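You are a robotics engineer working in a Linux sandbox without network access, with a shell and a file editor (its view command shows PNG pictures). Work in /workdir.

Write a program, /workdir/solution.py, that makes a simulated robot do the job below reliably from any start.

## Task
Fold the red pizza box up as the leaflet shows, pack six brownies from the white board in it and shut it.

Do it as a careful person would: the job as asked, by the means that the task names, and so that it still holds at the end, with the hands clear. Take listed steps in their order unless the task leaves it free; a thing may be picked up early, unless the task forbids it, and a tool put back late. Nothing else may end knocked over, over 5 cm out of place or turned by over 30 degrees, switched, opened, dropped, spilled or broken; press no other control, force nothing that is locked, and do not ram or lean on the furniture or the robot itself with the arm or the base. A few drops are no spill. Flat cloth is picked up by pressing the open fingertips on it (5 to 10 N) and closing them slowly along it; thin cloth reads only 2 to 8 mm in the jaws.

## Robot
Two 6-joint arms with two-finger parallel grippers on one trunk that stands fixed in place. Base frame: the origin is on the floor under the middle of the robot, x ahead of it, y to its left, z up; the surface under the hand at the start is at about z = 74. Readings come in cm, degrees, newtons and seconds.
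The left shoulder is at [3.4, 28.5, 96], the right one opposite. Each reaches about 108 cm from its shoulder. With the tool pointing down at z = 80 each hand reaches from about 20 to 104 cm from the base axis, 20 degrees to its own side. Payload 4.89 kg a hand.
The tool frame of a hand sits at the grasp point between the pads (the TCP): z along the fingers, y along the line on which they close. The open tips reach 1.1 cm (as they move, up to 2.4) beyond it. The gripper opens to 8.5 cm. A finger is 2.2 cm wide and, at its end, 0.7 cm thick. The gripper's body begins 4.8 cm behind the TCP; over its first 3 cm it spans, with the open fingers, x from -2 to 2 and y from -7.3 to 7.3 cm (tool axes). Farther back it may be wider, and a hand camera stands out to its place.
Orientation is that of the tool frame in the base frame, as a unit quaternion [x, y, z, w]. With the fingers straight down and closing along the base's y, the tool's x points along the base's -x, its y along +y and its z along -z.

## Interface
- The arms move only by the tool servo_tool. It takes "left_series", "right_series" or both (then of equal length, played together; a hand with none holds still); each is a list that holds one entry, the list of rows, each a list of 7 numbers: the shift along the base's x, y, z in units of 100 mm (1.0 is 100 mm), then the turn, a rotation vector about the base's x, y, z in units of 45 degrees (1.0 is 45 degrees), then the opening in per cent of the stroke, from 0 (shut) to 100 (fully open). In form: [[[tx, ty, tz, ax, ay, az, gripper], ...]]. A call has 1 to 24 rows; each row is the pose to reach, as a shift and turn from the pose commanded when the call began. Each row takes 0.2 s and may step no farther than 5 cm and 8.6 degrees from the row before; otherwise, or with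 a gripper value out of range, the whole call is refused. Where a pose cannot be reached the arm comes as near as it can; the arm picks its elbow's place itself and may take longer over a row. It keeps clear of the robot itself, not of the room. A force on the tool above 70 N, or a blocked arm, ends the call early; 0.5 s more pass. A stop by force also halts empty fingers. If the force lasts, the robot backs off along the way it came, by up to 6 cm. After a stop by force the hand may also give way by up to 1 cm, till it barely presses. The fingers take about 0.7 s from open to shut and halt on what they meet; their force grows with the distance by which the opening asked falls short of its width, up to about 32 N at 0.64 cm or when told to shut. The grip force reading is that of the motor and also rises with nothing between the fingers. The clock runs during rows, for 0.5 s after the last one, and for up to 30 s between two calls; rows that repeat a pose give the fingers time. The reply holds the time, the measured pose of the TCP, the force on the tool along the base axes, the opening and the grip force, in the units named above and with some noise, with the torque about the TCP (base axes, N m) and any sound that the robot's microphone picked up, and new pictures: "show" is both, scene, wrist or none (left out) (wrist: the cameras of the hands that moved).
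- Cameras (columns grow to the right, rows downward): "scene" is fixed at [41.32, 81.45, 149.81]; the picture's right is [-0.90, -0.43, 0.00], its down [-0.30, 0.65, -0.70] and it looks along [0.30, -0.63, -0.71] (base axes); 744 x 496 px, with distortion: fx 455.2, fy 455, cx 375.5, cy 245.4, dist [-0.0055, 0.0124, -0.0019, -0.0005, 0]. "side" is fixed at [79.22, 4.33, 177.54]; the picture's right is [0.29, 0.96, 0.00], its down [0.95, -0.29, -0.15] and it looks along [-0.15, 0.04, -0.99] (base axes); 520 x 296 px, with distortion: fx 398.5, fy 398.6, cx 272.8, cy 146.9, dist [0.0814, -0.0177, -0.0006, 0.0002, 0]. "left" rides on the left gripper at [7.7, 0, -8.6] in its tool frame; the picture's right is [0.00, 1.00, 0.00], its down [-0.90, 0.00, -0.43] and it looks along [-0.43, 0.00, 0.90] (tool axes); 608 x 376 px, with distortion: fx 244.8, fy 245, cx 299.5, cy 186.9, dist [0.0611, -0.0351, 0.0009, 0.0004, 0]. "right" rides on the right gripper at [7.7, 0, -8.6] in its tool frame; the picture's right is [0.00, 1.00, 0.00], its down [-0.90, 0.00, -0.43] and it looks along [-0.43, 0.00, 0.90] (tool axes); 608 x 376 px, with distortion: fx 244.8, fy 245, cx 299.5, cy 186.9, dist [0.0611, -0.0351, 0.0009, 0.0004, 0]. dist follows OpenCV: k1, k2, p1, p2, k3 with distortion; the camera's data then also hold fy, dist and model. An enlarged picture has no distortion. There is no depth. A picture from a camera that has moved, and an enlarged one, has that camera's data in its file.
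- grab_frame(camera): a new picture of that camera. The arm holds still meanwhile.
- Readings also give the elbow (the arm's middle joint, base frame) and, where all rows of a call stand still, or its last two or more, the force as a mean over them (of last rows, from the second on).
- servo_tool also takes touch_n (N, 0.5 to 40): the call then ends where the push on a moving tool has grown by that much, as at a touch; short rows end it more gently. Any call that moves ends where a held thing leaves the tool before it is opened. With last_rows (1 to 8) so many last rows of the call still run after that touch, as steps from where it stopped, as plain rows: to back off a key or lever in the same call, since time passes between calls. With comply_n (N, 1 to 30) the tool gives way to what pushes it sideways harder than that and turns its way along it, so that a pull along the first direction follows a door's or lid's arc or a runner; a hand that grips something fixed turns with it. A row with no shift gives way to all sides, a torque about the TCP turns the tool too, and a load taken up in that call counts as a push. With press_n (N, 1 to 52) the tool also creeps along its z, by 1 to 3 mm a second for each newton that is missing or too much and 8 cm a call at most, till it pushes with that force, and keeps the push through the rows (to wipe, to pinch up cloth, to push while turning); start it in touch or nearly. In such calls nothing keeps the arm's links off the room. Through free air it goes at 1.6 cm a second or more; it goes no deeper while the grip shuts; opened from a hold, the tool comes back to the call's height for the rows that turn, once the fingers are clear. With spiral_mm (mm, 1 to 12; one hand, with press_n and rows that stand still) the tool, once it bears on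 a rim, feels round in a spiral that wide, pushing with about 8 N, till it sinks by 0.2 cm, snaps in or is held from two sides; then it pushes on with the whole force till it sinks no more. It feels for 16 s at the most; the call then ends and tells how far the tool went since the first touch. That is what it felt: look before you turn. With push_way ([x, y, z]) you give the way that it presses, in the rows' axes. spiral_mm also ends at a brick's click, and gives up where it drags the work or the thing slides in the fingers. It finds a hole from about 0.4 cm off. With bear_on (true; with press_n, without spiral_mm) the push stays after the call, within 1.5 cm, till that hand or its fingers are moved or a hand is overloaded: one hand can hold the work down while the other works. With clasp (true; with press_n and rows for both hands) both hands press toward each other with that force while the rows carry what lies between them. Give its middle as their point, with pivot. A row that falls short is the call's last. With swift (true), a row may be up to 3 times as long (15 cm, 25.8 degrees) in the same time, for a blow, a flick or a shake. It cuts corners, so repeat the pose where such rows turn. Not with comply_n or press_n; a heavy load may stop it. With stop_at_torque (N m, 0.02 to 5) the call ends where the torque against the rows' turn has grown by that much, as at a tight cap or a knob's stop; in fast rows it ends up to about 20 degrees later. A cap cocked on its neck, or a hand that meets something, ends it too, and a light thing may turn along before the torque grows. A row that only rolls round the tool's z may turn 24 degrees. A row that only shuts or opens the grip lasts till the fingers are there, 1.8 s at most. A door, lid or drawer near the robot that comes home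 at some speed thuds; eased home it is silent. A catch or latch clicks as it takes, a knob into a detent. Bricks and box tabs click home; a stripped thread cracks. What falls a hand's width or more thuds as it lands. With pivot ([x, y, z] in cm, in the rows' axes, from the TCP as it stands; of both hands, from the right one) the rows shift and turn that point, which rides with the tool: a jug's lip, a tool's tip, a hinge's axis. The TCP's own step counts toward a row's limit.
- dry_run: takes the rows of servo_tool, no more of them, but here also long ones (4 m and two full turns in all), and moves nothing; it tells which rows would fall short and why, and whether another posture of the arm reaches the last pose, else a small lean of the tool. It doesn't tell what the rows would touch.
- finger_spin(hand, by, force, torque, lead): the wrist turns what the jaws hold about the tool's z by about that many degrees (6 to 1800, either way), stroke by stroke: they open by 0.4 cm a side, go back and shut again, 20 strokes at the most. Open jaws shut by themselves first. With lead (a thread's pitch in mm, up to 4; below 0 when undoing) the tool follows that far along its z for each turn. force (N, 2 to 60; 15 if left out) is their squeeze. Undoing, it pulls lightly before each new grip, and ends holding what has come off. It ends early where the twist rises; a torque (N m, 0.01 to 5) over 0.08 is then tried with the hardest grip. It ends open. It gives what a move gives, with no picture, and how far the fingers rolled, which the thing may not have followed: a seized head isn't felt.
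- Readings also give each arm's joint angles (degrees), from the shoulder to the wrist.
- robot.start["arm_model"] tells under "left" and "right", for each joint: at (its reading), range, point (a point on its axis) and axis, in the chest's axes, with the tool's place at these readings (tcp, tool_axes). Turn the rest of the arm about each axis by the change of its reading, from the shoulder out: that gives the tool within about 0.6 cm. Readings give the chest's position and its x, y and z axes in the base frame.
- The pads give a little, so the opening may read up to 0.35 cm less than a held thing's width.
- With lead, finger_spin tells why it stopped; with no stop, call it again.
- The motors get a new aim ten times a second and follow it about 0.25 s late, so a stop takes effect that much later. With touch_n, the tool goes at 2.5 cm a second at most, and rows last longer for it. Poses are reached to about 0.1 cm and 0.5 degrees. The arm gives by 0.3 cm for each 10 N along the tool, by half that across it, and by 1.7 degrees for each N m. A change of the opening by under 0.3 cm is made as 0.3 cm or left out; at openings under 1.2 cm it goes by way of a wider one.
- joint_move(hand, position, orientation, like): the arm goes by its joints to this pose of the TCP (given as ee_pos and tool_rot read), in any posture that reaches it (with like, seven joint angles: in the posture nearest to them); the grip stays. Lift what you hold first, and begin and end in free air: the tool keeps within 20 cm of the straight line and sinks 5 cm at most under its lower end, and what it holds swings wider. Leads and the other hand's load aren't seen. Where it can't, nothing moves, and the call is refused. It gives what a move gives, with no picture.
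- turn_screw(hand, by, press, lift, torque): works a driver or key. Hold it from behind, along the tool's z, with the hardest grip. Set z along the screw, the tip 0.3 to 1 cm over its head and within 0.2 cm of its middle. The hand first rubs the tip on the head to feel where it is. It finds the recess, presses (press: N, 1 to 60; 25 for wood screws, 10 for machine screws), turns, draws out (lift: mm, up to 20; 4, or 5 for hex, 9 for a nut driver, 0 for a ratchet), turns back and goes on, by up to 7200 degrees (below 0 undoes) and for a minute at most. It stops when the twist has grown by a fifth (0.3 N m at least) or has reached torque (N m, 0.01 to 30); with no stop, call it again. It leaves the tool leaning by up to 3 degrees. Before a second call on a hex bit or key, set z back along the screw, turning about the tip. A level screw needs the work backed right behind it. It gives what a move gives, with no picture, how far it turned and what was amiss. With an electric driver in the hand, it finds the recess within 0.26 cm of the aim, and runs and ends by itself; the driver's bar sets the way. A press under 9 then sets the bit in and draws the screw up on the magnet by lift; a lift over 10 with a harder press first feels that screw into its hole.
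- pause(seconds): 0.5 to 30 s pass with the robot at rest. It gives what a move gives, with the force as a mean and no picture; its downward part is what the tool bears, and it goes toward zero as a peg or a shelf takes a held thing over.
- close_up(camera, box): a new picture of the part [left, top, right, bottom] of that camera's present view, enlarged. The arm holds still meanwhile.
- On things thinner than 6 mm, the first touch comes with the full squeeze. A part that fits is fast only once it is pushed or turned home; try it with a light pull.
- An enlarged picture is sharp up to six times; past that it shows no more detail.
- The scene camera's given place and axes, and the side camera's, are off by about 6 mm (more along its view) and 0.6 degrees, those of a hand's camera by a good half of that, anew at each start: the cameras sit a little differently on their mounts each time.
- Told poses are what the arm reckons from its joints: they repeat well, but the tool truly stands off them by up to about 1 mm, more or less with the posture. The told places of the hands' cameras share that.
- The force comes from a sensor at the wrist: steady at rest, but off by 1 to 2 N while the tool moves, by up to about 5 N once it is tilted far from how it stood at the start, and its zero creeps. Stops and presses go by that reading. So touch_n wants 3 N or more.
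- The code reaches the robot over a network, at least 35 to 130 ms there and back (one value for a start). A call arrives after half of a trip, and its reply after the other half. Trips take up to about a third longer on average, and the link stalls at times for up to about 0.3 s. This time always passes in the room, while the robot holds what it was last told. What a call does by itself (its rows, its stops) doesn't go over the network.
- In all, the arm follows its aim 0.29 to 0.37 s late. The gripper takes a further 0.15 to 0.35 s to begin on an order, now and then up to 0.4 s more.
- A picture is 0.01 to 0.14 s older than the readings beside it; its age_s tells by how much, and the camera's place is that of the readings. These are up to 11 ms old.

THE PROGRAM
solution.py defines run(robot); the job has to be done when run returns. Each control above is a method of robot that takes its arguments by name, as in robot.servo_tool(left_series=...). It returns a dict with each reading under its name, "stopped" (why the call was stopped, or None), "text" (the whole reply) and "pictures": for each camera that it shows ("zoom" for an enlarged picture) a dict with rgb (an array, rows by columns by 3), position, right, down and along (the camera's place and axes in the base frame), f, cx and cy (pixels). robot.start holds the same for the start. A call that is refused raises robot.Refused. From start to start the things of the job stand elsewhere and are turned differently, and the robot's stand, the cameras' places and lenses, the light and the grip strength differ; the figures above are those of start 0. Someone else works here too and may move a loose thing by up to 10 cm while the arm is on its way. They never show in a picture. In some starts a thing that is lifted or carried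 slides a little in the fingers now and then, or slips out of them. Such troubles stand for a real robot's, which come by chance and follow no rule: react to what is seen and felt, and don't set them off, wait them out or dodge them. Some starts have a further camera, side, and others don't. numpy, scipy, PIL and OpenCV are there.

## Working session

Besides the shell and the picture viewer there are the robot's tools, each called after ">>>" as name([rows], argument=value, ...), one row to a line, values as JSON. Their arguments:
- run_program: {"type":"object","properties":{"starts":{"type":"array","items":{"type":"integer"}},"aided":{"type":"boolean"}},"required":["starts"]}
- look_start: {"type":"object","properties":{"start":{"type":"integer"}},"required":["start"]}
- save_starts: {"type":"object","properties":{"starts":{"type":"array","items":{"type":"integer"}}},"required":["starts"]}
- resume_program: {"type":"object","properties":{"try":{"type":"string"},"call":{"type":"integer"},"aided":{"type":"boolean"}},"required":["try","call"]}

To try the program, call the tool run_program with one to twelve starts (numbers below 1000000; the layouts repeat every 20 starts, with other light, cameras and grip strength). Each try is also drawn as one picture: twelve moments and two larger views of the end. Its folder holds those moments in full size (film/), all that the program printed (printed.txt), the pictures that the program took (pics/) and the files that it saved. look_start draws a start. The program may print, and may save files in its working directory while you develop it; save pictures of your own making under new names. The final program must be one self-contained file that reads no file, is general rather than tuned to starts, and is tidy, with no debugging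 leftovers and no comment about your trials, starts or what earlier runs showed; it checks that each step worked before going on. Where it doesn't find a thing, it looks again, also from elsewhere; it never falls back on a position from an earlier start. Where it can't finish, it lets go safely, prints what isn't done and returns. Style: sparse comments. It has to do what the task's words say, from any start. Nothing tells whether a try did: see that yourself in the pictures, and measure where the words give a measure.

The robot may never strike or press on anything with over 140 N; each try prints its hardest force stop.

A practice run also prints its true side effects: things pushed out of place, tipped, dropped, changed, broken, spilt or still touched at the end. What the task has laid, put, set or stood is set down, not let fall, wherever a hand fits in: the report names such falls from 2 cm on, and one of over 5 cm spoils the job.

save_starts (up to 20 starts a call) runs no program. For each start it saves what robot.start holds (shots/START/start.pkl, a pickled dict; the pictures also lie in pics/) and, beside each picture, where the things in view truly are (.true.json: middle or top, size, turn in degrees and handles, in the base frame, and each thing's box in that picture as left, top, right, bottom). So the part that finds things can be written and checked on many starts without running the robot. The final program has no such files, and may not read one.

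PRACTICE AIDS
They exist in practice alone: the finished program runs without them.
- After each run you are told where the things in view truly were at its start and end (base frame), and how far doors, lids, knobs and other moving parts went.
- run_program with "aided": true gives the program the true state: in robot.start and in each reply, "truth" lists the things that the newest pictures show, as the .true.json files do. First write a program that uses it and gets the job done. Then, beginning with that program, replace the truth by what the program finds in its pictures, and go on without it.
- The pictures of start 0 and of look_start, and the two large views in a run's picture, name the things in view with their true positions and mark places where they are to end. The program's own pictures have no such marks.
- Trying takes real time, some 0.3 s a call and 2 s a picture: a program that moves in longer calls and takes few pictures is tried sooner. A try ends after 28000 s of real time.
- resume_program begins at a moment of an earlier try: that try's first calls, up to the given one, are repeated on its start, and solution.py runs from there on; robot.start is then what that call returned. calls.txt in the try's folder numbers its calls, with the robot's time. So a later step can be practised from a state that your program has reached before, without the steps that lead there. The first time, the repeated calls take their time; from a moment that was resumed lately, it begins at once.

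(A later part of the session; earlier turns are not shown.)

```bash
cd /workdir && cat src/fold.py
```

```text
SHOULDER = {'left': np.array([6, 42, 96]), 'right': np.array([6, -42, 96])}
SIDES = {-1: 'near', 1: 'far'}
LEAN = 15
FINGER = np.array([(0, 0), (0, 0.65), (0.42, 0.65), (0.67, 1.1), (0.67, 3.7)])  # its back: out and up from the tip
LATCHED = {'front': 89.5, 'top': 92.5, 'inner': 87.0, 'near wall': 89.5, 'far wall': 89.5,
           'near front ear': 90.0, 'far front ear': 90.0}
SHUT = {'back': 90.0, 'lid': 91.0, 'near wing': 88.0, 'far wing': 88.0}
SLOTS = [(u, v, CARD) for v in (4.3, -2.6) for u in (5.4, -5.4, 0.0)]
GATE = 0.0, -14.5  # where a brownie waits before it crosses the front wall
SQUEEZES, WIDE, GRIP_HEIGHT = (4.15, 4.05), 6.2, 0.5

Spot = namedtuple('Spot', 'hand u v height yaw')  # where a hand looks from, in the box's frame
OVER_BACK, OVER_FRONT = Spot('left', 0, 16, 22, -90), Spot('right', 0, -14, 18, 0)
OVER_LID, OVER_FLAP = Spot('left', 0, 31, 22, -90), Spot('left', 0, 32, 20, 0)
OVER_FLOOR, OVER_TOP = Spot('right', -2, -8, 18, 0), Spot('left', -2, 8, 24, 0)


def finger_on_flap(angle, length, radius, lean):
    """Where the tip's leading edge is (outward and up from the crease) when the finger backs a flap."""
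    along, normal = np.array([cosd(angle), sind(angle)]), np.array([sind(angle), -cosd(angle)])
    shape = np.concatenate([np.linspace(a, b, 12) for a, b in zip(FINGER, FINGER[1:])])
    shape = shape[:, :1] * [-cosd(lean), sind(lean)] + shape[:, 1:] * [sind(lean), cosd(lean)]
    if angle > 150 + lean:
        shape = shape[:1]
    near = shape[radius + shape @ along <= length]
    tip = radius * along + (CARD / 2 - (near @ normal).min()) * normal
    return tip + max(0, 0.15 - tip[1]) * np.array([sind(lean) / cosd(lean), 1])


def most_lean(tip, toward, lean):
    """The lean, up to the wished one, at which the left wrist still keeps clear of its own arm."""
    while lean > -8 and np.hypot(*(tip + 29.5 * sind(lean) * toward - SHOULDER['left'])[:2]) < 27.4:
        lean -= 1
    return lean


class Job:
    def __init__(self, robot):
        self.robot, self.arms = robot, Arms(robot)
        self.mounts = {hand: np.zeros(6) for hand in HANDS}
        self.box, self.angles, self.fixed = None, dict.fromkeys(CREASES, 0.0), {}
        self.edge = self.board = self.board_reach = self.holder = None
        self.overviews, self.vacated, self.filled = [], [], set()

    # Looking

    def view(self, hand):
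        return View(hand, self.robot.grab_frame(camera=hand)['pictures'][hand], self.mounts[hand])

    def locate(self, view, *creases, share=0.45):
        """Updates the box's place and folds from a picture, these creases afresh; tells whether it could."""
        unknown = [name for crease in creases for name in family(crease)]
        springy = [name for name in CREASES if (self.angles[name] or name in creases) and name not in self.fixed]
        matches = []
        for box in (self.box, search(view, self.box, self.angles, 13, range(-36, 37, 4))):
            if matches and box.apart(matches[0].box) < 1.5:
                break
            angles = self.angles
            if creases:
                rough = fit([view], box, angles, [name for name in springy if name not in unknown], ignored=unknown)
                box, angles = rough.box, dict(rough.angles)
                for crease in creases:
                    angles[crease] = scan(view, box, angles, crease)
            matches.append(fit([view], box, angles, springy, spans=(5, 3, 2) if creases else (14, 7, 3.5, 2)))
        best = max(matches, key=lambda match: match.agreeing)
        self.compare(view, best, creases)
        if best.agreeing < max(40, share * best.expected) or best.doubt > 0.5:
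            return False
        self.box = best.box
        self.angles = {name: angle if angle > 3 else 0.0 for name, angle in best.angles.items()}
        return True

    def stance(self, spot):
        closing = turn(Z, self.box.yaw + spot.yaw).apply(Y)
        return pose(self.box.at(spot.u, spot.v, spot.height), upright(closing), STROKE)

    def look(self, spot, *creases):
        """Finds the box from this spot, or else from others near it."""
        away = 1 if spot.hand == 'left' else -1
        for du, dv, up in ((0, 0, 0), (-3, 4, 5), (3, 1, 9), (-6, 7, 12)):
            place = spot._replace(u=spot.u + du, v=spot.v + away * dv, height=spot.height + up)
            self.approach(spot.hand, self.stance(place))
            view = self.view(spot.hand)
            if self.locate(view, *creases):
                return view
        raise Failed('the box is not to be seen')

    def note_board(self, found):
        """Keeps the middle of the board and how far it reaches toward the box, going by its brownies."""
        found = [brownie for brownie in found if self.box.local(brownie.foot)[1] < -END_V]
        if len(found) >= 5:
            self.board = np.mean([brownie.foot for brownie in found], 0)
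            self.board_reach = max(b.foot[1] + 4.5 * (abs(cosd(b.yaw)) + abs(sind(b.yaw))) for b in found)

    def sight(self, view, near, reach, swing):
        """Finds the flat box with a camera whose place on its mount is not known yet; tells whether it could."""
        rough = fit([view], search(view, near, self.angles, reach, range(-swing, swing + 1, 4)), self.angles)
        match = fit([view], rough.box, self.angles, hands=[view.hand], spans=(10, 5, 3, 2))
        self.compare(view, match, ())
        if match.agreeing < max(80, 0.55 * match.expected):
            return False
        self.box = match.box
        return True

    def survey(self):
        """Finds the blank and the board from high up."""
        arms, level = self.arms, TABLE + 34
        arms.together({hand: arms.shifted(hand, max(0, level - arms.aim[hand][0][2]) * Z) for hand in HANDS})
        for dx, dy in ((0, 0), (10, -6), (-6, 8), (14, 8), (4, -14)):
            arms.together({hand: (np.array([44 + dx, y + dy, level]), upright(Y), STROKE)
                           for hand, y in zip(HANDS, (28, -18))})
            left, right = map(self.view, HANDS)
            if self.sight(left, Frame(left.eye[0] + 20, left.eye[1], 0, TABLE), 27, 60):
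                self.note_board(brownies(right, right.eye + 20 * X, 32, [TABLE + BOARD]))
                note('survey', self.board, self.board_reach)
                if self.board is not None:
                    self.overviews = [left, right]
                    return
        raise Failed('the flat box or the brownies are not to be seen')

    def calibrate(self):
        """Learns how the cameras sit on their mounts, and where the table ends, from three pairs of pictures."""
        pairs = [(Spot('left', -2, 14, 31, 0), Spot('right', -2, -26, 30, 0)),
                 (Spot('left', -2, 18, 25, -30), Spot('right', -2, -17, 23, 15)),
                 (Spot('left', -2, 22, 24, -80), Spot('right', -2, -14, 22, 80))]
        views = []
        for spots in pairs * 3:
            self.arms.together({spot.hand: self.stance(spot._replace(yaw=spot.yaw - self.box.yaw)) for spot in spots})
            before, pair = self.box, [self.view(hand) for hand in HANDS]
            if not self.sight(pair[0], before, 13, 36):
                continue
            views = pair + (views if self.box.apart(before) < 1.6 else [])
            if len(views) >= 6:
                match = fit(views, self.box, self.angles, hands=HANDS, spans=(10, 5, 3, 2, 2))
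                self.compare(pair[0], match, ())
                for view in self.overviews:
                    view.remount(match.mounts[view.hand])
                self.edge = table_edge(views + self.overviews)
                note('edge', self.edge)
                if match.agreeing > 0.72 * match.expected and self.edge:
                    self.box, self.mounts = match.box, match.mounts
                    return
                views = pair
        raise Failed('the two cameras do not agree about the box and the table')

    # Holding and shifting the box

    def approach(self, hand, target, height=7):
        """Goes to a pose with the fingertips at least this high above the table on the way."""
        (p, q, opening), level = self.arms.aim[hand], TABLE + height + 2.4
        poses = [(np.append(p[:2], level), q, opening)] if p[2] < level - 0.5 else []
        if target[0][2] < level:
            poses.append((np.append(target[0][:2], level), *target[1:]))
        away = np.linalg.norm(target[0] - p) > 0.8 or (target[1] * q.inv()).magnitude() > 0.05
        if poses or away or opening != target[2]:
            self.arms.move(hand, *poses, target)

    def close_in(self, go, spot):
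        """Brings a hand near the loose box, and again if the box was moved meanwhile."""
        for _ in range(4):
            before = self.box
            go()
            self.look(spot)
            if self.box.apart(before) < 1.2:
                return
        raise Failed('the box does not stay in its place')

    def bear(self):
        """Lowers the holding hand onto the card and leaves it pressing there."""
        arms, (hand, newtons) = self.arms, self.holder
        if not arms.move(hand, arms.shifted(hand, -1.8 * Z), step=0.45, touch_n=5):
            raise Failed('no card under the holding hand')
        # pressing down, the arm stretches away from its shoulder; drawing it in a little undoes that
        stretch = (arms.aim[hand][0] - SHOULDER[hand]) * [1, 1, 0]
        stretch *= 0.012 * newtons / np.linalg.norm(stretch)
        rows = [arms.shifted(hand, -stretch * share) for share in (0.3, 0.6, 1, 1, 1, 1)]
        arms.play({hand: rows}, press_n=newtons, bear_on=True, push_way=[0, 0, -1])
        self.log('bear', hand)

    def hold(self, hand, v, newtons, lean, spot):
        """Pins the card to the table at a point of its middle line, while the other hand watches."""
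        def above(height):
            away = self.box.v * (1 if hand == 'left' else -1)
            return pose(self.box.at(0, v, height + 0.9 * sind(lean)), upright(np.cross(away, Z), away, lean), 3.0)

        self.close_in(lambda: self.approach(hand, above(6.5)), spot)
        self.arms.move(hand, above(6.5), above(1.2))
        self.holder = hand, newtons
        self.bear()
        self.look(spot)

    def lift_off(self, hand, height=7):
        """Lets go of any card and rises."""
        arms = self.arms
        if self.holder and self.holder[0] == hand:
            self.holder = None
        if arms.aim[hand][2] < 0.1 < arms.opening(hand):
            arms.grip(hand, 3.5)
        if arms.tip(hand)[2] < TABLE + height:
            arms.move(hand, arms.shifted(hand, (TABLE + height - arms.tip(hand)[2]) * Z), step=3)

    def drag(self, hand, goal):
        """Slides the box, which this hand holds by a wall, to another place."""
        arms, box = self.arms, self.box
        (p, q), swing = arms.measured(hand), turn(Z, goal.yaw - box.yaw)
        arms.move(hand, (p, q, 0.0), (goal.origin + swing.apply(p - box.origin), swing * q, 0.0), step=1.5)
        self.box = goal
        self.lift_off(hand)

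    def shift_box(self, hand, goal, spot):
        """Takes the near wall in the left hand, or the front wall in the right, till the box stands at the goal."""
        for _ in range(3):
            box = self.box
            if box.apart(goal) < 1.8:
                return
            if hand == 'left':
                lean = min(most_lean(place.at(-SIDE_U - 0.5, 4), -place.u, 10) for place in (box, goal))
                grip, q = box.at(-SIDE_U - 2.4 * sind(lean), 4, 2.4), upright(box.u, -box.u, lean)
            else:
                grip, q = box.at(0, -END_V + 0.3, 2.4), upright(box.v)
            self.approach(hand, pose(grip, q, 4.5))
            self.arms.move(hand, *[pose(grip, q, opening) for opening in (3, 1.5, 0, 0)])
            self.arms.grip(hand, 0)
            self.log('wall held', hand)
            if self.holder:
                self.lift_off(self.holder[0], 8)
            self.drag(hand, goal)
            self.look(spot)
        if self.box.apart(goal) > 4:
            raise Failed('the box cannot be slid to a free place')

    # Folding

    def fold(self, crease, enough, spot, work):
        """Works on a crease till the camera sees it folded far enough."""
        for attempt in range(8):
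            try:
                if self.holder and self.arms.force(self.holder[0])[2] < 0.6 * self.holder[1]:
                    self.arms.move(self.holder[0], self.arms.shifted(self.holder[0], Z))
                    self.bear()
                work(attempt)
            except Failed as trouble:
                print(f'{crease}: {trouble}')
                self.lift_off(spot.hand)
            self.look(spot, crease)
            if self.angles[crease] >= enough:
                return
        raise Failed(f'the crease "{crease}" would not fold')

    def lift_edge(self, hand, hinge, out, closing, length, push, lean):
        """Pushes on a flat flap's cut edge and carries it up by friction. Returns where the hinge is felt to be."""
        arms, side, angle, overhang = self.arms, -PAD * np.sign(closing @ out), 32, min(-5, lean)

        def finger(outward, up):
            return pose(hinge + outward * out + up * Z, upright(closing, out, overhang), side=side)

        self.approach(hand, finger(-1.6, 0.8))
        if not arms.move(hand, finger(-1.6, -0.5), step=0.25, touch_n=3):
            raise Failed('no card under the finger')
        # only a finger that rubs on the table catches the thin edge
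        low, beside = arms.tip(hand, side)[2] - hinge[2] - CARD - 0.1, length + 0.9
        self.log('card', hand)
        arms.move(hand, finger(-1.6, 2.2), *[finger(beside, up) for up in (2.2, 0.8, low + 0.3, low)])
        for eased in (0, 0.06, 0.1):
            if not arms.move(hand, finger(length - 0.2, low + eased), step=0.28, touch_n=30):
                break
            note('JAM', eased)
        self.log('table', hand)
        press = dict(press_n=push, push_way=[float(c) for c in -out])
        for _ in range(3):
            arms.play({hand: [arms.aim[hand]] * 4}, **press)
            self.log('edge', hand)
            if arms.force(hand) @ out > 0.8 * push or (arms.tip(hand, side) - hinge) @ out < length - 1.2:
                break
        if arms.force(hand) @ out < 0.6 * push:
            raise Failed('no edge to push on')
        start = arms.tip(hand, side) + arms.aim[hand][0] - arms.measured(hand)[0]
        rows = [pose(start + length * sind(a) * Z - out * length * (1 - cosd(a)),
                     upright(closing, out, np.interp(a, [0, 10, angle], [overhang, min(0, lean), lean])), side=side)
                for a in (1, 2.5, 4.5, 7, 10, 13, 16, 20, 24, 28, angle)]
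        arms.play({hand: rows}, **press)
        self.log('risen', hand)
        tip = arms.tip(hand, side)
        height = min(tip[2] - hinge[2] + CARD / 2 * cosd(angle), length)
        felt = (tip - hinge) @ out - np.sqrt(length ** 2 - height ** 2)
        note('felt', felt, lean)
        if abs(felt) > 2.0 or arms.force(hand) @ out < 0.3 * push:
< truncated lines 289-640 >
...       self.snap('cradled', self.lid_point(90, 120, 8))
        arms.move('right', self.on_wing(112, 4), self.on_wing(112, 1.9))
        arms.together(*[wings(112, offset) for offset in (1.4, 0.9, 0.4, -0.1, -0.5, -0.8)])
        self.log('squeezed', 'left')
        self.log('squeezed', 'right')
        self.snap('squeezed', self.lid_point(90, 120, 8))
        arms.together(*[wings(angle, -0.8) for angle in range(116, 157, 4)])
        self.log('carried', 'left')
        self.log('carried', 'right')
        self.snap('carried', self.lid_point(90, 120, 8))
        arms.together(wings(156, 0.5), wings(156, 1.9))
        arms.move('right', self.on_wing(156, 4, 12.7), aside(-15, -12, 12), aside(-10, -24, 18))
        arms.move('left', corner(150, 2.3, 0, 12.7), corner(150, 7, 0, 13), behind(150, 13.5))
        self.snap('over', self.lid_point(90, 120, 8))
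        arms.move('left', *[behind(angle, 13.5) for angle in (156, 160, 163, 166, 169, 172, 176, 180)], touch_n=15)
        self.log('lid down', 'left')
        arms.press('left', 12, 6)
        self.log('pressed', 'left')
        self.snap('pressed', self.lid_point(90, 120, 8))
        arms.wait(3)
        home = arms.tip('left')[2] < TABLE + WALL + 0.5
        arms.move('left', arms.shifted('left', 3 * Z), step=0.75)
        return home

    def shut_lid(self):
        for _ in range(3):
            before, home = dict(self.angles), self.lower_lid()
            self.angles.update(SHUT)
            self.approach('left', self.stance(OVER_TOP), 22)
            self.arms.wait(3)
            if home and self.locate(self.view('left'), share=0.7) and self.angles['back'] + self.angles['lid'] > 177:
                return
            self.angles = before
            self.look(OVER_FLOOR, 'back', 'lid')
        raise Failed('the lid does not stay shut')

    # Packing

    def is_packed(self, brownie):
        u, v, _ = self.box.local(brownie.foot)
        return abs(u) < SIDE_U - 1 and abs(v) < END_V - 1

    def find_packed(self):
        view = self.look(OVER_FLOOR)
        seen = brownies(view, self.box.origin, 11, [TABLE + CARD], [self.box.at(*slot) for slot in self.filled])
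        return list(filter(self.is_packed, seen + overturned(view, self.box.origin, 11, seen)))

    def find_waiting(self, count):
        """The brownies outside the box, of which there should be this many; the nearest first."""
        gate, waiting = self.box.at(*GATE), []
        for dx, dy in ((1, 0), (-7, 8), (9, -8), (-7, -8), (9, 8)) if count > 0 else ():
            self.approach('right', pose(self.board + [dx, dy, 20], upright(Y), STROKE))
            view = self.view('right')
            seen = brownies(view, view.eye + 8 * X, 28)
            waiting = [b for b in seen if not self.is_packed(b)]
            if len(waiting) < count:
                waiting += [b for b in overturned(view, (self.board + gate) / 2, 18, seen)
                            if not self.is_packed(b) and min(distance(b.foot, p) for p in (self.board, gate)) < 12]
            note('waiting', [(round(float(b.score), 2), b.face, self.box.local(b.foot).round(1).tolist()) for b in waiting])
            if waiting:
                break
        return sorted(waiting, key=lambda b: distance(b.foot, gate))

    def gripping(self, brownie, others):
        """The hand's turn, its slide along the brownie and its opening that leave most room for the fingers."""
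        def hand(angle):
            return upright(turn(Z, self.box.yaw + angle).apply(Y))

        def worth(way):
            angle, slide, opening = way
            fingers = brownie.foot + hand(angle).apply([
                (x - slide, side * y, 0)
                for x in (-1.1, 0, 1.1) for side in (-1, 1) for y in np.linspace(2.5, opening / 2 + 1.35, 4)])
            u, v, _ = np.abs(self.box.local(fingers)).T
            gaps = [np.minimum(9.4 - u, 9.2 - v) if self.is_packed(brownie) else np.maximum(u - 9.9, v - 10.3)]
            gaps += [np.abs(turn(Z, -b.yaw).apply(fingers - b.foot)[:, :2]).max(1) - BROWNIE / 2 for b in others]
            return min(np.min(gaps), 0.35) - 0.2 * abs(slide) - 0.2 * (WIDE - opening) - abs(angle) / 1000

        period, turns = {'top': (90, [0, -90, 90]), 'side': (180, [0]), 'bottom': (90, [0, 90])}[brownie.face]
        angles = (brownie.yaw - self.box.yaw + 45) % period - 45 + np.array(turns)
        angle, slide, opening = max(itertools.product(angles, (0, -0.5, 0.5, -1, 1), (WIDE, 5.4)), key=worth)
        return hand(angle), slide, opening

    def hover(self, brownie, others):
        """Brings the open hand over a brownie, and after it if it is moved. Returns it and the slide along it."""
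        for _ in range(5):
            q, _, _ = self.gripping(brownie, others)
            # with the camera right above it, no wall hides it and its level does not matter
            self.approach('right', pose(np.append(brownie.foot[:2], TABLE + 12) - q.apply([6, 0, 0]), q, WIDE))
            view = self.view('right')
            near = brownies(view, brownie.foot, 13)
            near += overturned(view, brownie.foot, 7, near) if brownie.face != 'top' else []
            near = [b for b in near if all(distance(b.foot, other.foot) > 2.5 for other in others)]
            if not near:
                break
            before, brownie = brownie, min(near, key=lambda b: distance(b.foot, brownie.foot))
            note('over', brownie.score, brownie.face, brownie.foot, brownie.foot - before.foot, brownie.yaw)
            if distance(brownie.foot, before.foot) > (2 if brownie.face == 'top' else 1):
                continue
            q, slide, opening = self.gripping(brownie, others)
            self.arms.move('right', pose(np.append(brownie.foot[:2], TABLE + 7) - q.apply([slide, 0, 0]), q, opening))
            seen = self.nuts_below(self.view('right'), TABLE + BOARD / 2)
            note('hover', slide, opening, [np.round(n, 2) for n in seen if abs(n[1]) < 2])
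            if brownie.face != 'top' or any(abs(x - slide) < 1.2 and abs(y) < 0.5 for x, y in seen):
                return brownie, slide
        raise Failed('the brownie is gone')

    def nuts_below(self, view, level):
        """Where the nuts of brownies at this level appear from the right fingertips: toward the camera, and across."""
        (_, q), tip = self.arms.measured('right'), self.arms.tip('right')
        points = [view.on_level(nut, level + BROWNIE_HEIGHT) for nut in nuts(view, tip, 5.5, level)]
        return [q.inv().apply(point - tip)[:2] for point in points]

    def nut_in_hand(self, view, slide):
        """How far toward the camera the nut between the fingers appears; it does so the more, the lower it hangs."""
        seen = self.nuts_below(view, self.arms.tip('right')[2] - GRIP_HEIGHT)
        note('nut', [np.round(n, 2) for n in seen if abs(n[1]) < 2])
        return max((x - slide for x, y in seen if abs(y) < 0.8 and -1.5 < x - slide < 3.4), default=np.inf)

    def squeeze(self, around):
        """Closes on a brownie just hard enough to hold it; `around` gives the hand's pose for an opening."""
        for opening in SQUEEZES:
            self.arms.move('right', around(5.0))
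            self.arms.play({'right': [around(opening)] * 4})
            self.log('brownie', 'right')
            if self.arms.opening('right') < 4.27:
                break
        return opening

    def pick(self):
        """Feels for what the brownie under the hand stands on, and grips it just above that. Returns that point."""
        arms = self.arms
        (_, q, wide), tip = arms.aim['right'], arms.tip('right')
        arms.move('right', pose(np.append(tip[:2], TABLE - 0.4), q, wide), step=0.5, touch_n=3)
        self.log('ground', 'right')
        ground = np.append(tip[:2], arms.tip('right')[2])
        if ground[2] > TABLE + BOARD + 0.6:
            raise Failed('no room for the fingers')
        arms.move('right', pose(ground + 0.3 * Z, q, wide))
        self.squeeze(lambda opening: pose(ground + GRIP_HEIGHT * Z, q, opening))
        return ground

    def carry(self, brownie, slide, place):
        """Takes the gripped brownie just clear of the front wall and sets it down at a point of the box's frame."""
        arms, squeeze, start = self.arms, self.arms.aim['right'][2], self.box.local(brownie.foot)[:2]
        seated, sag = min(self.nut_in_hand(self.view('right'), slide), 0.2), 0.0

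        def bring(u, v, height=5.8, step=2.5, **options):
            """Goes on after a slide in the fingers, higher by as much."""
            nonlocal sag
            for _ in range(4):
                q, slid = upright(self.box.v if brownie.face == 'top' else -self.box.u), False
                goal = pose(self.box.at(u, v, height + GRIP_HEIGHT + sag) - q.apply([slide, 0, 0]), q, squeeze)
                rise = goal[0][2] - arms.aim['right'][0][2]
                lift = [arms.shifted('right', up * Z) for up in (min(1, rise), rise) if rise > 0.2]
                try:
                    arms.move('right', *lift, goal, step=step, **options)
                except Slipped:
                    note('slid', arms.reading['time'], self.box.local(arms.tip('right')))
                    slid = True
                view = self.view('right')
                lower = self.nut_in_hand(view, slide) - seated if brownie.face == 'top' else 0
                if lower > 1.3:
                    break
                sag = max(0, 1.25 * lower)
                if not slid:
                    return view
            arms.carrying = lower <= 1.3
            raise Failed('it slipped from the fingers')

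        arms.carrying = True
        bring(*start if self.is_packed(brownie) or brownie.face != 'top' else GATE)
        for _ in range(3):
            before = self.box
            if not self.locate(bring(*place[:2])) or self.box.apart(before) < 1.2:
                break
        bring(*place[:2], place[2] + 0.05, 0.5, touch_n=3)
        self.log('set', 'right')
        if arms.tip('right')[2] > TABLE + place[2] + GRIP_HEIGHT + sag + 1.2:
            raise Failed('something is in the way')
        arms.carrying = False
        arms.grip('right', 5.6)
        arms.move('right', arms.shifted('right', 6.5 * Z), step=3)

    def roll_over(self, place, height):
        """Turns the brownie at this place on the board, its middle this high, by a quarter toward the box."""
        def leaning(lean, up, opening, back=0.0):
            q = upright(-self.box.u, self.box.v, lean)
            return pose(self.box.at(*place) + up * Z + q.apply([0, 0, 0.6 - back]), q, opening)

        arms, low = self.arms, 3.95 - height
        arms.move('right', leaning(-28, height, WIDE, 6), leaning(-28, height, WIDE), step=1.5)
        self.snap('before', self.box.at(*place))
        squeeze = self.squeeze(lambda opening: leaning(-28, height, opening))
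        arms.move('right', leaning(-28, 3.3, squeeze), leaning(50, 3.3, squeeze), leaning(50, low, squeeze), step=0.5)
        self.log('rolled', 'right')
        self.snap('rolled', self.box.at(*place))
        arms.grip('right', WIDE)
        arms.move('right', leaning(50, low, WIDE, 6), leaning(0, 10, WIDE), step=2.5)

    def pack(self):
        def blocks(brownie, slot):
            half = BROWNIE / 2 * (abs(cosd(brownie.yaw - self.box.yaw)) + abs(sind(brownie.yaw - self.box.yaw)))
            return (np.abs(self.box.local(brownie.foot) - slot)[:2] < half + np.array([2.3, 3.4])).all()

        def seat(brownie):
            slots = [slot for slot in SLOTS if blocks(brownie, slot)]
            if brownie.face == 'top' and len(slots) == 1 and distance(brownie.foot, self.box.at(*slots[0])) < 1.5:
                return slots[0]

        def others(brownie):
            return [b for b in packed + waiting if b is not brownie]

        def places(brownie, others):
            """Where it can go: to a free slot, or else, to be turned nut up, to a free place on the board."""
            if brownie.face == 'top':
                return [slot for slot in SLOTS if not any(blocks(other, slot) for other in others)]
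            return [self.box.local(point) for point in self.vacated
                    if self.box.local(point)[1] < -20.5 and all(distance(point, other.foot) > 6 for other in others)]

        for _ in range(24):
            packed = self.find_packed()
            self.filled &= set(map(seat, packed))
            if len(self.filled) == len(SLOTS):
                return
            waiting = self.find_waiting(len(SLOTS) - len(packed))
            # one that fell into the box is taken up again and set down properly
            loose = [b for b in packed + waiting if seat(b) not in self.filled and places(b, others(b))]
            if not loose:
                break
            try:
                brownie, slide = self.hover(loose[0], others(loose[0]))
                for place in places(brownie, others(loose[0]))[:1]:
                    self.vacated.append(self.pick())
                    self.carry(brownie, slide, place)
                    if brownie.face == 'top':
                        self.filled.add(place)
                    else:
                        self.roll_over(place, BROWNIE / 2 if brownie.face == 'side' else 1.45)
            except Failed as trouble:
                print(f'brownie: {trouble}')
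                self.unhand()
        raise Failed(f'only {len(self.filled)} brownies are in their places')

    def unhand(self):
        """Opens the right hand, having set down in front of the box what is still in it."""
        arms = self.arms
        (_, q, opening), carrying, arms.carrying = arms.aim['right'], arms.carrying, False
        if carrying:
            self.lift_off('right')
            arms.move('right', pose(self.box.at(*GATE, 7), q, opening), step=2.5)
            arms.move('right', pose(self.box.at(*GATE, GRIP_HEIGHT), q, opening), step=0.4, touch_n=3)
        if opening in SQUEEZES:
            arms.grip('right', 5.6)
        self.lift_off('right')

    def stand_back(self):
        self.unhand()
        for hand in HANDS:
            self.lift_off(hand, 18)


def run(robot):
    job = Job(robot)
    stages = [('finding the box', job.survey), ('measuring it', job.calibrate), ('side walls', job.fold_walls),
              ('ears', job.fold_ears), ('front wall', job.raise_front), ('inner wall and tabs', job.latch_front),
              ('wings and flap of the lid', job.fold_lid_flaps), ('back wall', job.raise_lid),
              ('packing six brownies', job.pack), ('shutting the lid', job.shut_lid)]
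    try:
        while stages:
            stages[0][1]()
            stages.pop(0)
        print('The box is folded, packed with six brownies and shut.')
    except (Failed, robot.Refused) as trouble:
        print(f"Stopped: {trouble}. Not done: {', '.join(name for name, _ in stages)}.")
    try:
        job.stand_back()
    except (Failed, robot.Refused) as trouble:
        print(f'The hands could not be drawn clear: {trouble}')
```

```bash
cd /workdir && cat src/see.py
```

```text
TABLE = 74.0
SIDE_U, END_V, EAR_V, WALL = 9.65, 10.15, 9.82, 4.8
TOP_V, INNER_V, INNER = 14.95, 15.6, 4.75
LID_V, LID_LENGTH, WING_U, WING, FLAP = 14.95, 19.35, 9.25, 3.95, 4.0
BROWNIE, BROWNIE_TOP, BROWNIE_HEIGHT, NUT, BOARD = 4.5, 4.22, 2.5, 0.3, 1.0


def blank():
    """The flat box as convex panels: name, parent, a point of the crease, the way out from it, outline."""
    def across(half0, v0, half1, v1):
        return [(-half0, v0), (half0, v0), (half1, v1), (-half1, v1)]

    lid_end = LID_V + LID_LENGTH
    panels = [('floor', None, (0, 0), (1, 0), across(SIDE_U, -END_V, SIDE_U, END_V)),
              ('front', 'floor', (0, -END_V), (0, -1), across(9.8, -END_V, 9.8, -TOP_V)),
              ('top', 'front', (0, -TOP_V), (0, -1), across(9.35, -TOP_V, 9.35, -INNER_V)),
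              ('inner', 'top', (0, -INNER_V), (0, -1), across(9.35, -INNER_V, 9.1, -INNER_V - INNER)),
              ('back', 'floor', (0, END_V), (0, 1), across(SIDE_U, END_V, SIDE_U, LID_V)),
              ('lid', 'back', (0, LID_V), (0, 1), across(WING_U, LID_V, WING_U, lid_end)),
              ('flap', 'lid', (0, lid_end), (0, 1), across(8.75, lid_end, 7.6, lid_end + FLAP))]
    for side, s in (('near', -1), ('far', 1)):
        def mirrored(*points):
            return [(s * u, v) for u, v in points]

        rim = SIDE_U + WALL
        panels += [
            (f'{side} wall', 'floor', (s * SIDE_U, 0), (s, 0),
             mirrored((SIDE_U, -EAR_V), (rim, -EAR_V), (rim, EAR_V), (SIDE_U, EAR_V))),
            (f'{side} front ear', f'{side} wall', (0, -EAR_V), (0, -1),
             mirrored((9.95, -EAR_V), (14.3, -EAR_V), (14.3, -13.85), (13.3, -15.85), (9.95, -15.85))),
            (f'{side} back ear', f'{side} wall', (0, EAR_V), (0, 1),
             mirrored((9.95, EAR_V), (14.3, EAR_V), (14.3, 13.35), (13.3, 15.35), (9.95, 15.35))),
            (f'{side} wing', 'lid', (s * WING_U, 0), (s, 0),
             mirrored((WING_U, 15.5), (10.7, 16.2), (12, 17.7), (13.2, 20), (13.2, 32.1), (WING_U, 33.6))),
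            (f'{side} tab', 'inner', (0, -20.35), (0, -1),
             mirrored((3.7, -20.35), (7, -20.35), (6.8, -20.65), (3.9, -20.65)))]
    return panels


class Panel:
    def __init__(self, name, parent, crease, out, outline, creases):
        self.name, self.parent, self.crease = name, parent, np.array([*crease, CARD / 2])
        self.axis = np.cross([*out, 0], Z)
        corners = np.array([(*c, 0) for c in outline], float)
        planes, cut, points, tangents = [(0, 0, 1, CARD), (0, 0, -1, 0)], [False, False], [], []
        for a, b in zip(corners, np.roll(corners, -1, 0)):
            length = np.linalg.norm(b - a)
            normal = np.cross(b - a, Z) / length
            normal *= np.sign(normal @ (a - corners.mean(0)))
            planes.append((*normal, normal @ a))
            cut.append(not any(np.abs((np.array([a, b])[:, :2] - at) @ way).max() < 0.01 for at, way in creases))
            count = int(length / 0.9)
            for height in (0, CARD):
                points += [a + (b - a) * (k + 0.5) / count + height * Z for k in range(count)]
                tangents += [(b - a) / length] * count
        self.planes, self.cut = np.array(planes, float), np.array(cut)
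        self.points, self.tangents = np.array(points), np.array(tangents)


PANELS = [Panel(*panel, [(np.array(p[2]), p[3]) for p in blank() if p[1] and panel[0] in p[:2]]) for panel in blank()]
CREASES = [panel.name for panel in PANELS[1:] if 'tab' not in panel.name]


def unfold(box, angles):
    """Each panel's rotation and offset from the flat blank to the room."""
    places = {}
    for panel in PANELS:
        if panel.parent is None:
            places[panel.name] = np.column_stack([box.u, box.v, Z]), box.origin
            continue
        rotation, offset = places[panel.parent]
        fold = cv2.Rodrigues(panel.axis * np.radians(angles.get(panel.name, 0.0)))[0]
        places[panel.name] = rotation @ fold, offset + rotation @ (panel.crease - fold @ panel.crease)
    return places


def cast(places, eye, rays):
    """For each ray: how far away it meets the card, and whether that is a red face rather than a cut edge."""
    depth, red = np.full(len(rays), np.inf), np.zeros(len(rays), bool)
    for panel in PANELS:
        rotation, offset = places[panel.name]
        normals = panel.planes[:, :3] @ rotation.T
        slope = rays @ normals.T + 1e-9
        reach = (panel.planes[:, 3] + normals @ (offset - eye)) / slope
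        entries = np.where(slope < 0, reach, -np.inf)
        entry = entries.max(1)
        hit = (entry > 0) & (entry < np.where(slope > 0, reach, np.inf).min(1)) & (entry < depth)
        depth[hit], red[hit] = entry[hit], ~panel.cut[entries[hit].argmax(1)]
    return depth, red


class View:
    """A hand camera's picture. `mount` is how the camera sits off its told place: shift (cm) and turn (degrees)."""

    def __init__(self, hand, picture, mount):
        self.hand, self.picture = hand, picture
        self.rgb = cv2.GaussianBlur(picture['rgb'].astype(np.float32), (0, 0), 0.7)
        r, g, b = self.rgb.transpose(2, 0, 1)
        self.redness = r - 2 * g + b
        self.red = (self.redness > 14) & ((r + 8) * (b + 8) > 1.4 * (g + 8) ** 2)
        self.dark = (self.rgb.max(2) < 75) & ~self.red
        self.remount(mount)

    def remount(self, mount):
        axes = np.array([self.picture[key] for key in ('right', 'down', 'along')], float)
        self.eye = self.picture['position'] + mount[:3] @ axes
        self.axes = cv2.Rodrigues(np.radians(mount[3:]))[0] @ axes

    def project(self, points):
        picture, seen = self.picture, (points - self.eye) @ self.axes.T
        x, y = (seen[..., k] / np.maximum(seen[..., 2], 1e-3) for k in (0, 1))
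        k1, k2, p1, p2, k3 = picture.get('dist', np.zeros(5))
        r2 = np.minimum(x * x + y * y, 2.4)
        gain = 1 + r2 * (k1 + r2 * (k2 + r2 * k3))
        x, y = x * gain + 2 * p1 * x * y + p2 * (r2 + 2 * x * x), y * gain + p1 * (r2 + 2 * y * y) + 2 * p2 * x * y
        return np.stack([picture['cx'] + picture['f'] * x, picture['cy'] + picture.get('fy', picture['f']) * y], -1)

    def on_level(self, pixel, z):
        picture = self.picture
        fx, fy = picture['f'], picture.get('fy', picture['f'])
        lens = np.array([[fx, 0, picture['cx']], [0, fy, picture['cy']], [0, 0, 1]])
        plain = cv2.undistortPoints(np.array([[pixel]], float), lens, np.array(picture.get('dist', np.zeros(5)), float))
        ray = np.append(plain.ravel(), 1) @ self.axes
        return self.eye + ray * (z - self.eye[2]) / ray[2]

    @staticmethod
    def sample(image, pixels):
        """The image at these pixels (rows by columns by 2); not a number outside it."""
        image, pixels = image.astype(np.float32), np.clip(pixels, -9, 9999).astype(np.float32)
        return cv2.remap(image, pixels[..., 0], pixels[..., 1], cv2.INTER_LINEAR, borderValue=[np.nan] * 3)

    def outline(self, places, names):
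        """The model's points where red should end: panel, flat point, pixel and the way out of the red."""
        chosen = [(k, panel) for k, panel in enumerate(PANELS) if panel.name in names]
        owner = np.concatenate([np.full(len(panel.points), k) for k, panel in chosen])
        flat = np.concatenate([panel.points for _, panel in chosen])
        points = placed(places, owner, flat)
        tangents = placed(places, owner, flat + np.concatenate([panel.tangents for _, panel in chosen])) - points
        rays = points - self.eye
        step = np.cross(rays, tangents)
        step *= (np.linalg.norm(rays, axis=1) / np.linalg.norm(step, axis=1) / self.picture['f'])[:, None]
        (depth0, red0), (depth1, red1) = (cast(places, self.eye, rays + s * step) for s in (-0.4, 0.4))
        beyond0, beyond1 = (cast(places, self.eye, rays + s * step)[1] for s in (-1.8, 1.8))
        keep = (red0 != red1) & (red0 == beyond0) & (red1 == beyond1) & (np.abs(np.minimum(depth0, depth1) - 1) < 0.02)
        pixels = self.project(points)
        along = self.project(points + 0.05 * tangents) - pixels
        outward = along[:, ::-1] * [1, -1] / (np.linalg.norm(along, axis=1, keepdims=True) + 1e-9)
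        outward *= (np.sign((outward * (self.project(points + step) - pixels)).sum(1)) * np.where(red0, 1, -1))[:, None]
        keep &= ((pixels > 4) & (pixels < np.array(self.red.shape[::-1]) - 5)).all(1)
        return owner[keep], flat[keep], pixels[keep], outward[keep]

    def red_ends(self, pixels, outward, span):
        """How far along each way the red really ends, within `span` pixels; not a number where it doesn't."""
        if not len(pixels):
            return np.zeros(0)
        ways = np.arange(-span - 2.5, span + 2.6, 0.5)
        profile = self.sample(self.redness, pixels[:, None] + ways[:, None] * outward[:, None])
        inside, outside = profile[:, :-8], profile[:, 8:]
        drop = profile[:, 2:-6] - profile[:, 6:-2]
        ways, before, after, here = ways[5:-5], drop[:, :-2], drop[:, 2:], drop[:, 1:-1]
        ends = (here >= before) & (here > after) & (inside > 22)[:, 1:-1] & (outside < 0.65 * inside)[:, 1:-1]
        best = np.where(ends, np.abs(ways), np.inf).argmin(1)
        pick = np.arange(len(pixels)), best
        with np.errstate(all='ignore'):
            fine = 0.25 * (after[pick] - before[pick]) / (2 * here[pick] - before[pick] - after[pick])
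        return np.where(ends.any(1), ways[best] + fine, np.nan)


def placed(places, owner, flat):
    rotations, offsets = (np.array([places[panel.name][k] for panel in PANELS]) for k in (0, 1))
    return np.einsum('nij,nj->ni', rotations[owner], flat) + offsets[owner]


def family(crease):
    """A crease's panel and all that hang on it."""
    return [crease] + [name for panel in PANELS if panel.parent == crease for name in family(panel.name)]


Match = namedtuple('Match', 'agreeing expected box angles mounts doubt')


def fit(views, box, angles, names=(), hands=(), ignored=(), spans=(14, 7, 3.5, 2)):
    """Moves the box, the named creases and these hands' camera mounts till the outline lies on that of the red."""
    start = np.array([*box.origin[:2], box.yaw, *(angles[name] for name in names), *np.zeros(6 * len(hands))])
    spread = np.array([3, 3, 10, *[8] * len(names), *[0.4, 0.4, 0.4, 0.5, 0.5, 0.5] * len(hands)])
    panels = [panel.name for panel in PANELS if panel.name not in ignored]

    def state(x):
        moved = dict(zip(hands, x[3 + len(names):].reshape(-1, 6)))
        for view in views if moved else ():
            view.remount(moved[view.hand])
        return Frame(*x[:3], TABLE), {**angles, **dict(zip(names, x[3:]))}, moved

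    def misses(x):
        places = unfold(*state(x)[:2])
        return np.concatenate([((view.project(placed(places, owner, flat)) - ends) * outward).sum(1)
                               for view, (owner, flat, ends, outward) in zip(views, matches)])

    x = start.copy()
    for span in spans:
        places, matches, expected = unfold(*state(x)[:2]), [], 0
        for view in views:
            owner, flat, pixels, outward = view.outline(places, panels)
            way = view.red_ends(pixels, outward, span)
            found = np.isfinite(way)
            matches.append((owner[found], flat[found], (pixels + way[:, None] * outward)[found], outward[found]))
            expected += len(owner)
        miss = misses(x)
        slopes = np.column_stack([(misses(x + 0.01 * step) - miss) / 0.01 for step in np.eye(len(x))])
        change = np.zeros(len(x))
        for scale in np.geomspace(span, max(span / 6, 0.5), 6):
            weights = 0.3 / (scale ** 2 + (miss + slopes @ change) ** 2)
            firmness = slopes.T @ (slopes * weights[:, None]) + np.diag(spread ** -2.0)
            change = -np.linalg.solve(firmness, slopes.T @ (weights * miss) + (x - start) / spread ** 2)
        x = x + change
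    doubt = np.sqrt(np.diag(np.linalg.inv(firmness))[:3]) @ [1, 1, 0.25]
    return Match((np.abs(misses(x)) < 1.3).sum(), expected, *state(x), doubt)


def table_grid(centre, half, pitch):
    ticks = np.arange(-half, half + pitch / 2, pitch)
    xs, ys = np.meshgrid(centre[0] + ticks, centre[1] + ticks, indexing='ij')
    return np.stack([xs, ys, np.full_like(xs, TABLE + CARD)], -1)


def silhouette(view, box, angles, grid):
    depth, _ = cast(unfold(box, angles), view.eye, grid.reshape(-1, 3) - view.eye)
    return np.isfinite(depth).reshape(grid.shape[:2]).astype(np.float32)


def hidden(view, box, angles):
    """The points of the flat lid that something else hides."""
    grid = table_grid(box.at(0, 27), 20, 0.25)
    inside = cv2.erode(silhouette(view, box, angles, grid), np.ones((5, 5), np.uint8)) > 0
    other = np.nan_to_num(view.sample((view.redness < 14) & ~view.dark, view.project(grid)))
    other = cv2.morphologyEx(other, cv2.MORPH_OPEN, np.ones((4, 4), np.uint8)) > 0.9
    return grid[inside & other & ((grid - box.origin) @ box.v > LID_V + 3)]


def search(view, box, angles, reach, turns):
    """The place within `reach` of the expected one where the box's silhouette best covers the red."""
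    pitch, half = 0.6, 48
    shape = silhouette(view, box, angles, table_grid(box.origin, half, pitch))
    shape = 2 * shape - cv2.dilate(shape, np.ones((9, 9), np.uint8))
    wide = table_grid(box.origin, half + reach, pitch)
    seen = np.nan_to_num(view.sample(np.where(view.red, 1, np.where(view.dark, 0, -1)), view.project(wide)))
    best = []
    for yaw in turns:
        turned = cv2.warpAffine(shape, cv2.getRotationMatrix2D(((len(shape) - 1) / 2,) * 2, float(yaw), 1), shape.shape)
        _, score, _, (column, row) = cv2.minMaxLoc(cv2.matchTemplate(seen, turned, cv2.TM_CCORR))
        best.append((score, *(box.origin[:2] + np.array([row, column]) * pitch - reach), box.yaw + yaw))
    return Frame(*max(best)[1:], TABLE)


def scan(view, box, angles, crease):
    """The angle at which a crease's panels best match the picture."""
    def score(angle):
        _, _, pixels, outward = view.outline(unfold(box, {**angles, crease: angle}), family(crease))
        way = view.red_ends(pixels, outward, 3)
        return np.where(np.isfinite(way), np.exp(-way ** 2 / 4), -0.3).sum()

    return float(max(range(0, 121, 4), key=score))


def table_edge(views):
    """The x at which the grey floor gives way to the wooden top, or None."""
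    xs, rise = np.arange(15, 70, 0.25), 0
    for view in views:
        ys = view.eye[1] + np.arange(-36, 36, 0.5)
        pixels = view.project(np.stack([*np.meshgrid(xs, ys, indexing='ij'), np.full((len(xs), len(ys)), TABLE)], -1))
        covered = cv2.dilate((view.red | view.dark).astype(np.uint8), np.ones((5, 5), np.uint8))
        r, _, b = view.sample(np.where(covered[..., None], np.nan, view.rgb), pixels).transpose(2, 0, 1)
        warmth = (r - b) / (r + b + 20)
        # from in front of the edge, the table's frame shows too
        rise = rise + np.nansum(np.clip((warmth[4:] - warmth[:-4]) / 0.08, -1, 1), 1) * (xs[2:-2] < view.eye[0] + 5)
    rise = np.convolve(rise, [0.25, 0.5, 0.25], 'same')
    note('rise', rise.max(), np.sort(rise[abs(np.arange(len(rise)) - rise.argmax()) > 6])[-1])
    return xs[2 + rise.argmax()] if rise.max() > 90 else None


Brownie = namedtuple('Brownie', 'score foot yaw face')  # the face that is up: top, side or bottom


def nuts(view, centre, half, level):
    """Pixels of the nuts on those brownies that stand at about this level."""
    pitch = 0.15
    grid = table_grid(centre, half, pitch)
    grid[..., 2] = level + BROWNIE_HEIGHT + NUT
    pixels = view.project(grid)
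    plan = np.nan_to_num(view.sample(view.rgb, pixels), nan=255)
    r, g, b = cv2.GaussianBlur(plan, (0, 0), 0.22 / pitch).transpose(2, 0, 1)
    shifts = np.rint(1.3 / pitch * np.array([(cosd(a), sind(a)) for a in range(0, 360, 30)])).astype(int)
    ring = np.array([np.roll([r, g, b], shift, (1, 2)) for shift in shifts])
    yellower, brighter = (g - b - (ring[:, 1] - ring[:, 2]).max(0)) / (g + 10), (g - ring[:, 1].max(0)) / (g + 10)
    spot, crust = np.maximum(yellower, 0.4 * brighter), np.median(ring, 0)  # in glare a nut is white
    found = (spot > 0.06) & (r > 0.97 * g) & (g > 0.6 * r) & (crust[0] > crust[1]) & (crust[1] > 0.5 * crust[0])
    count, labels = cv2.connectedComponents(found.astype(np.uint8))
    return [np.average(pixels[labels == k], 0, spot[labels == k]) for k in range(1, count)]


def brownie_at(view, nut, level):
    """Fits the square top of a brownie round a nut."""
    pitch, top = 0.05, view.on_level(nut, level + BROWNIE_HEIGHT)
    yaws, ways = np.arange(-45, 45, 1.5), BROWNIE_TOP / 2 + pitch * np.arange(-22, 23)
    outs = np.array([turn(Z, yaw).apply([X, Y, -X, -Y]) for yaw in yaws])[:, :, None, None]
    points = top + outs * ways[:, None, None] + np.cross(Z, outs) * np.linspace(-1.5, 1.5, 11)[:, None]
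    shade = view.sample(np.log(view.rgb + 25), view.project(points).reshape(len(yaws) * 4, -1, 2)).reshape(points.shape)
    gap = max(2, round(1.2 * (view.eye[2] - top[2]) / view.picture['f'] / pitch))
    unlike = np.linalg.norm(shade - np.nanmedian(shade[:, :, :10], (0, 1, 2, 3)), axis=-1)
    unlike = unlike ** 2 / (unlike ** 2 + 0.3 ** 2)
    step = np.nan_to_num(unlike[:, :, 2 * gap:] - unlike[:, :, :-2 * gap]).mean(-1)
    pairs = step[:, :2] + step[:, 2:, ::-1]
    k = pairs.max(-1).sum(-1).argmax()
    middle = top + (ways[gap + pairs[k].argmax(-1)] - BROWNIE_TOP / 2) @ outs[k, :2, 0, 0]
    return Brownie(pairs[k].max(-1).sum() / 4, middle - BROWNIE_HEIGHT * Z, yaws[k], 'top')


def brownies(view, centre, half, levels=(TABLE + CARD, TABLE + BOARD), expected=()):
    """The brownies seen nut up within `half` of a point, or by their outline where expected; the clearest first."""
    found, seen = [], [brownie_at(view, nut, level) for level in levels for nut in nuts(view, centre, half, level)]
    seen += [brownie_at(view, view.project(foot + BROWNIE_HEIGHT * Z), foot[2]) for foot in expected]
    for brownie in sorted(seen, key=lambda b: -b.score):
        if brownie.score > 0.24 and all(distance(brownie.foot, other.foot) > 3 for other in found):
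            found.append(brownie)
    return found


def overturned(view, centre, half, known):
    """The brownies that show no nut: dark brown oblongs other than the known ones."""
    r, g, b = (view.rgb / np.percentile(view.rgb, 95, (0, 1))).transpose(2, 0, 1)
    brown = ((g > 0.52 * r) & (g < 0.85 * r) & (b > 0.76 * g) & (g < 0.5)).astype(np.uint8)
    for brownie in known:
        corners = turn(Z, brownie.yaw).apply(list(itertools.product((-2.45, 2.45), (-2.45, 2.45), (-0.5, 2.7))))
        cv2.fillConvexPoly(brown, cv2.convexHull(view.project(brownie.foot + corners).round().astype(np.int32)), 0)
    pitch, found = 0.1, []
    grid = table_grid(centre, half, pitch)
    brown = (view.sample(brown, view.project(grid + 2.7 * Z)) > 0.5).astype(np.uint8)
    brown = cv2.morphologyEx(brown, cv2.MORPH_OPEN, np.ones((5, 5), np.uint8))
    for outline in cv2.findContours(brown.T.copy(), cv2.RETR_EXTERNAL, cv2.CHAIN_APPROX_NONE)[0]:
        middle, sizes, yaw = cv2.minAreaRect(outline)
        short, long = pitch * np.sort(sizes)
        fill = cv2.contourArea(outline) * pitch ** 2 / max(short * long, 1)
        if short > 2 and 3.8 < long < 7 and fill > 0.75:
            foot = grid[0, 0] + pitch * np.append(middle, 0)
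            found.append(Brownie(fill, foot, yaw + 90 * (sizes[0] > sizes[1]), 'side' if short < 3.7 else 'bottom'))
    return found
```

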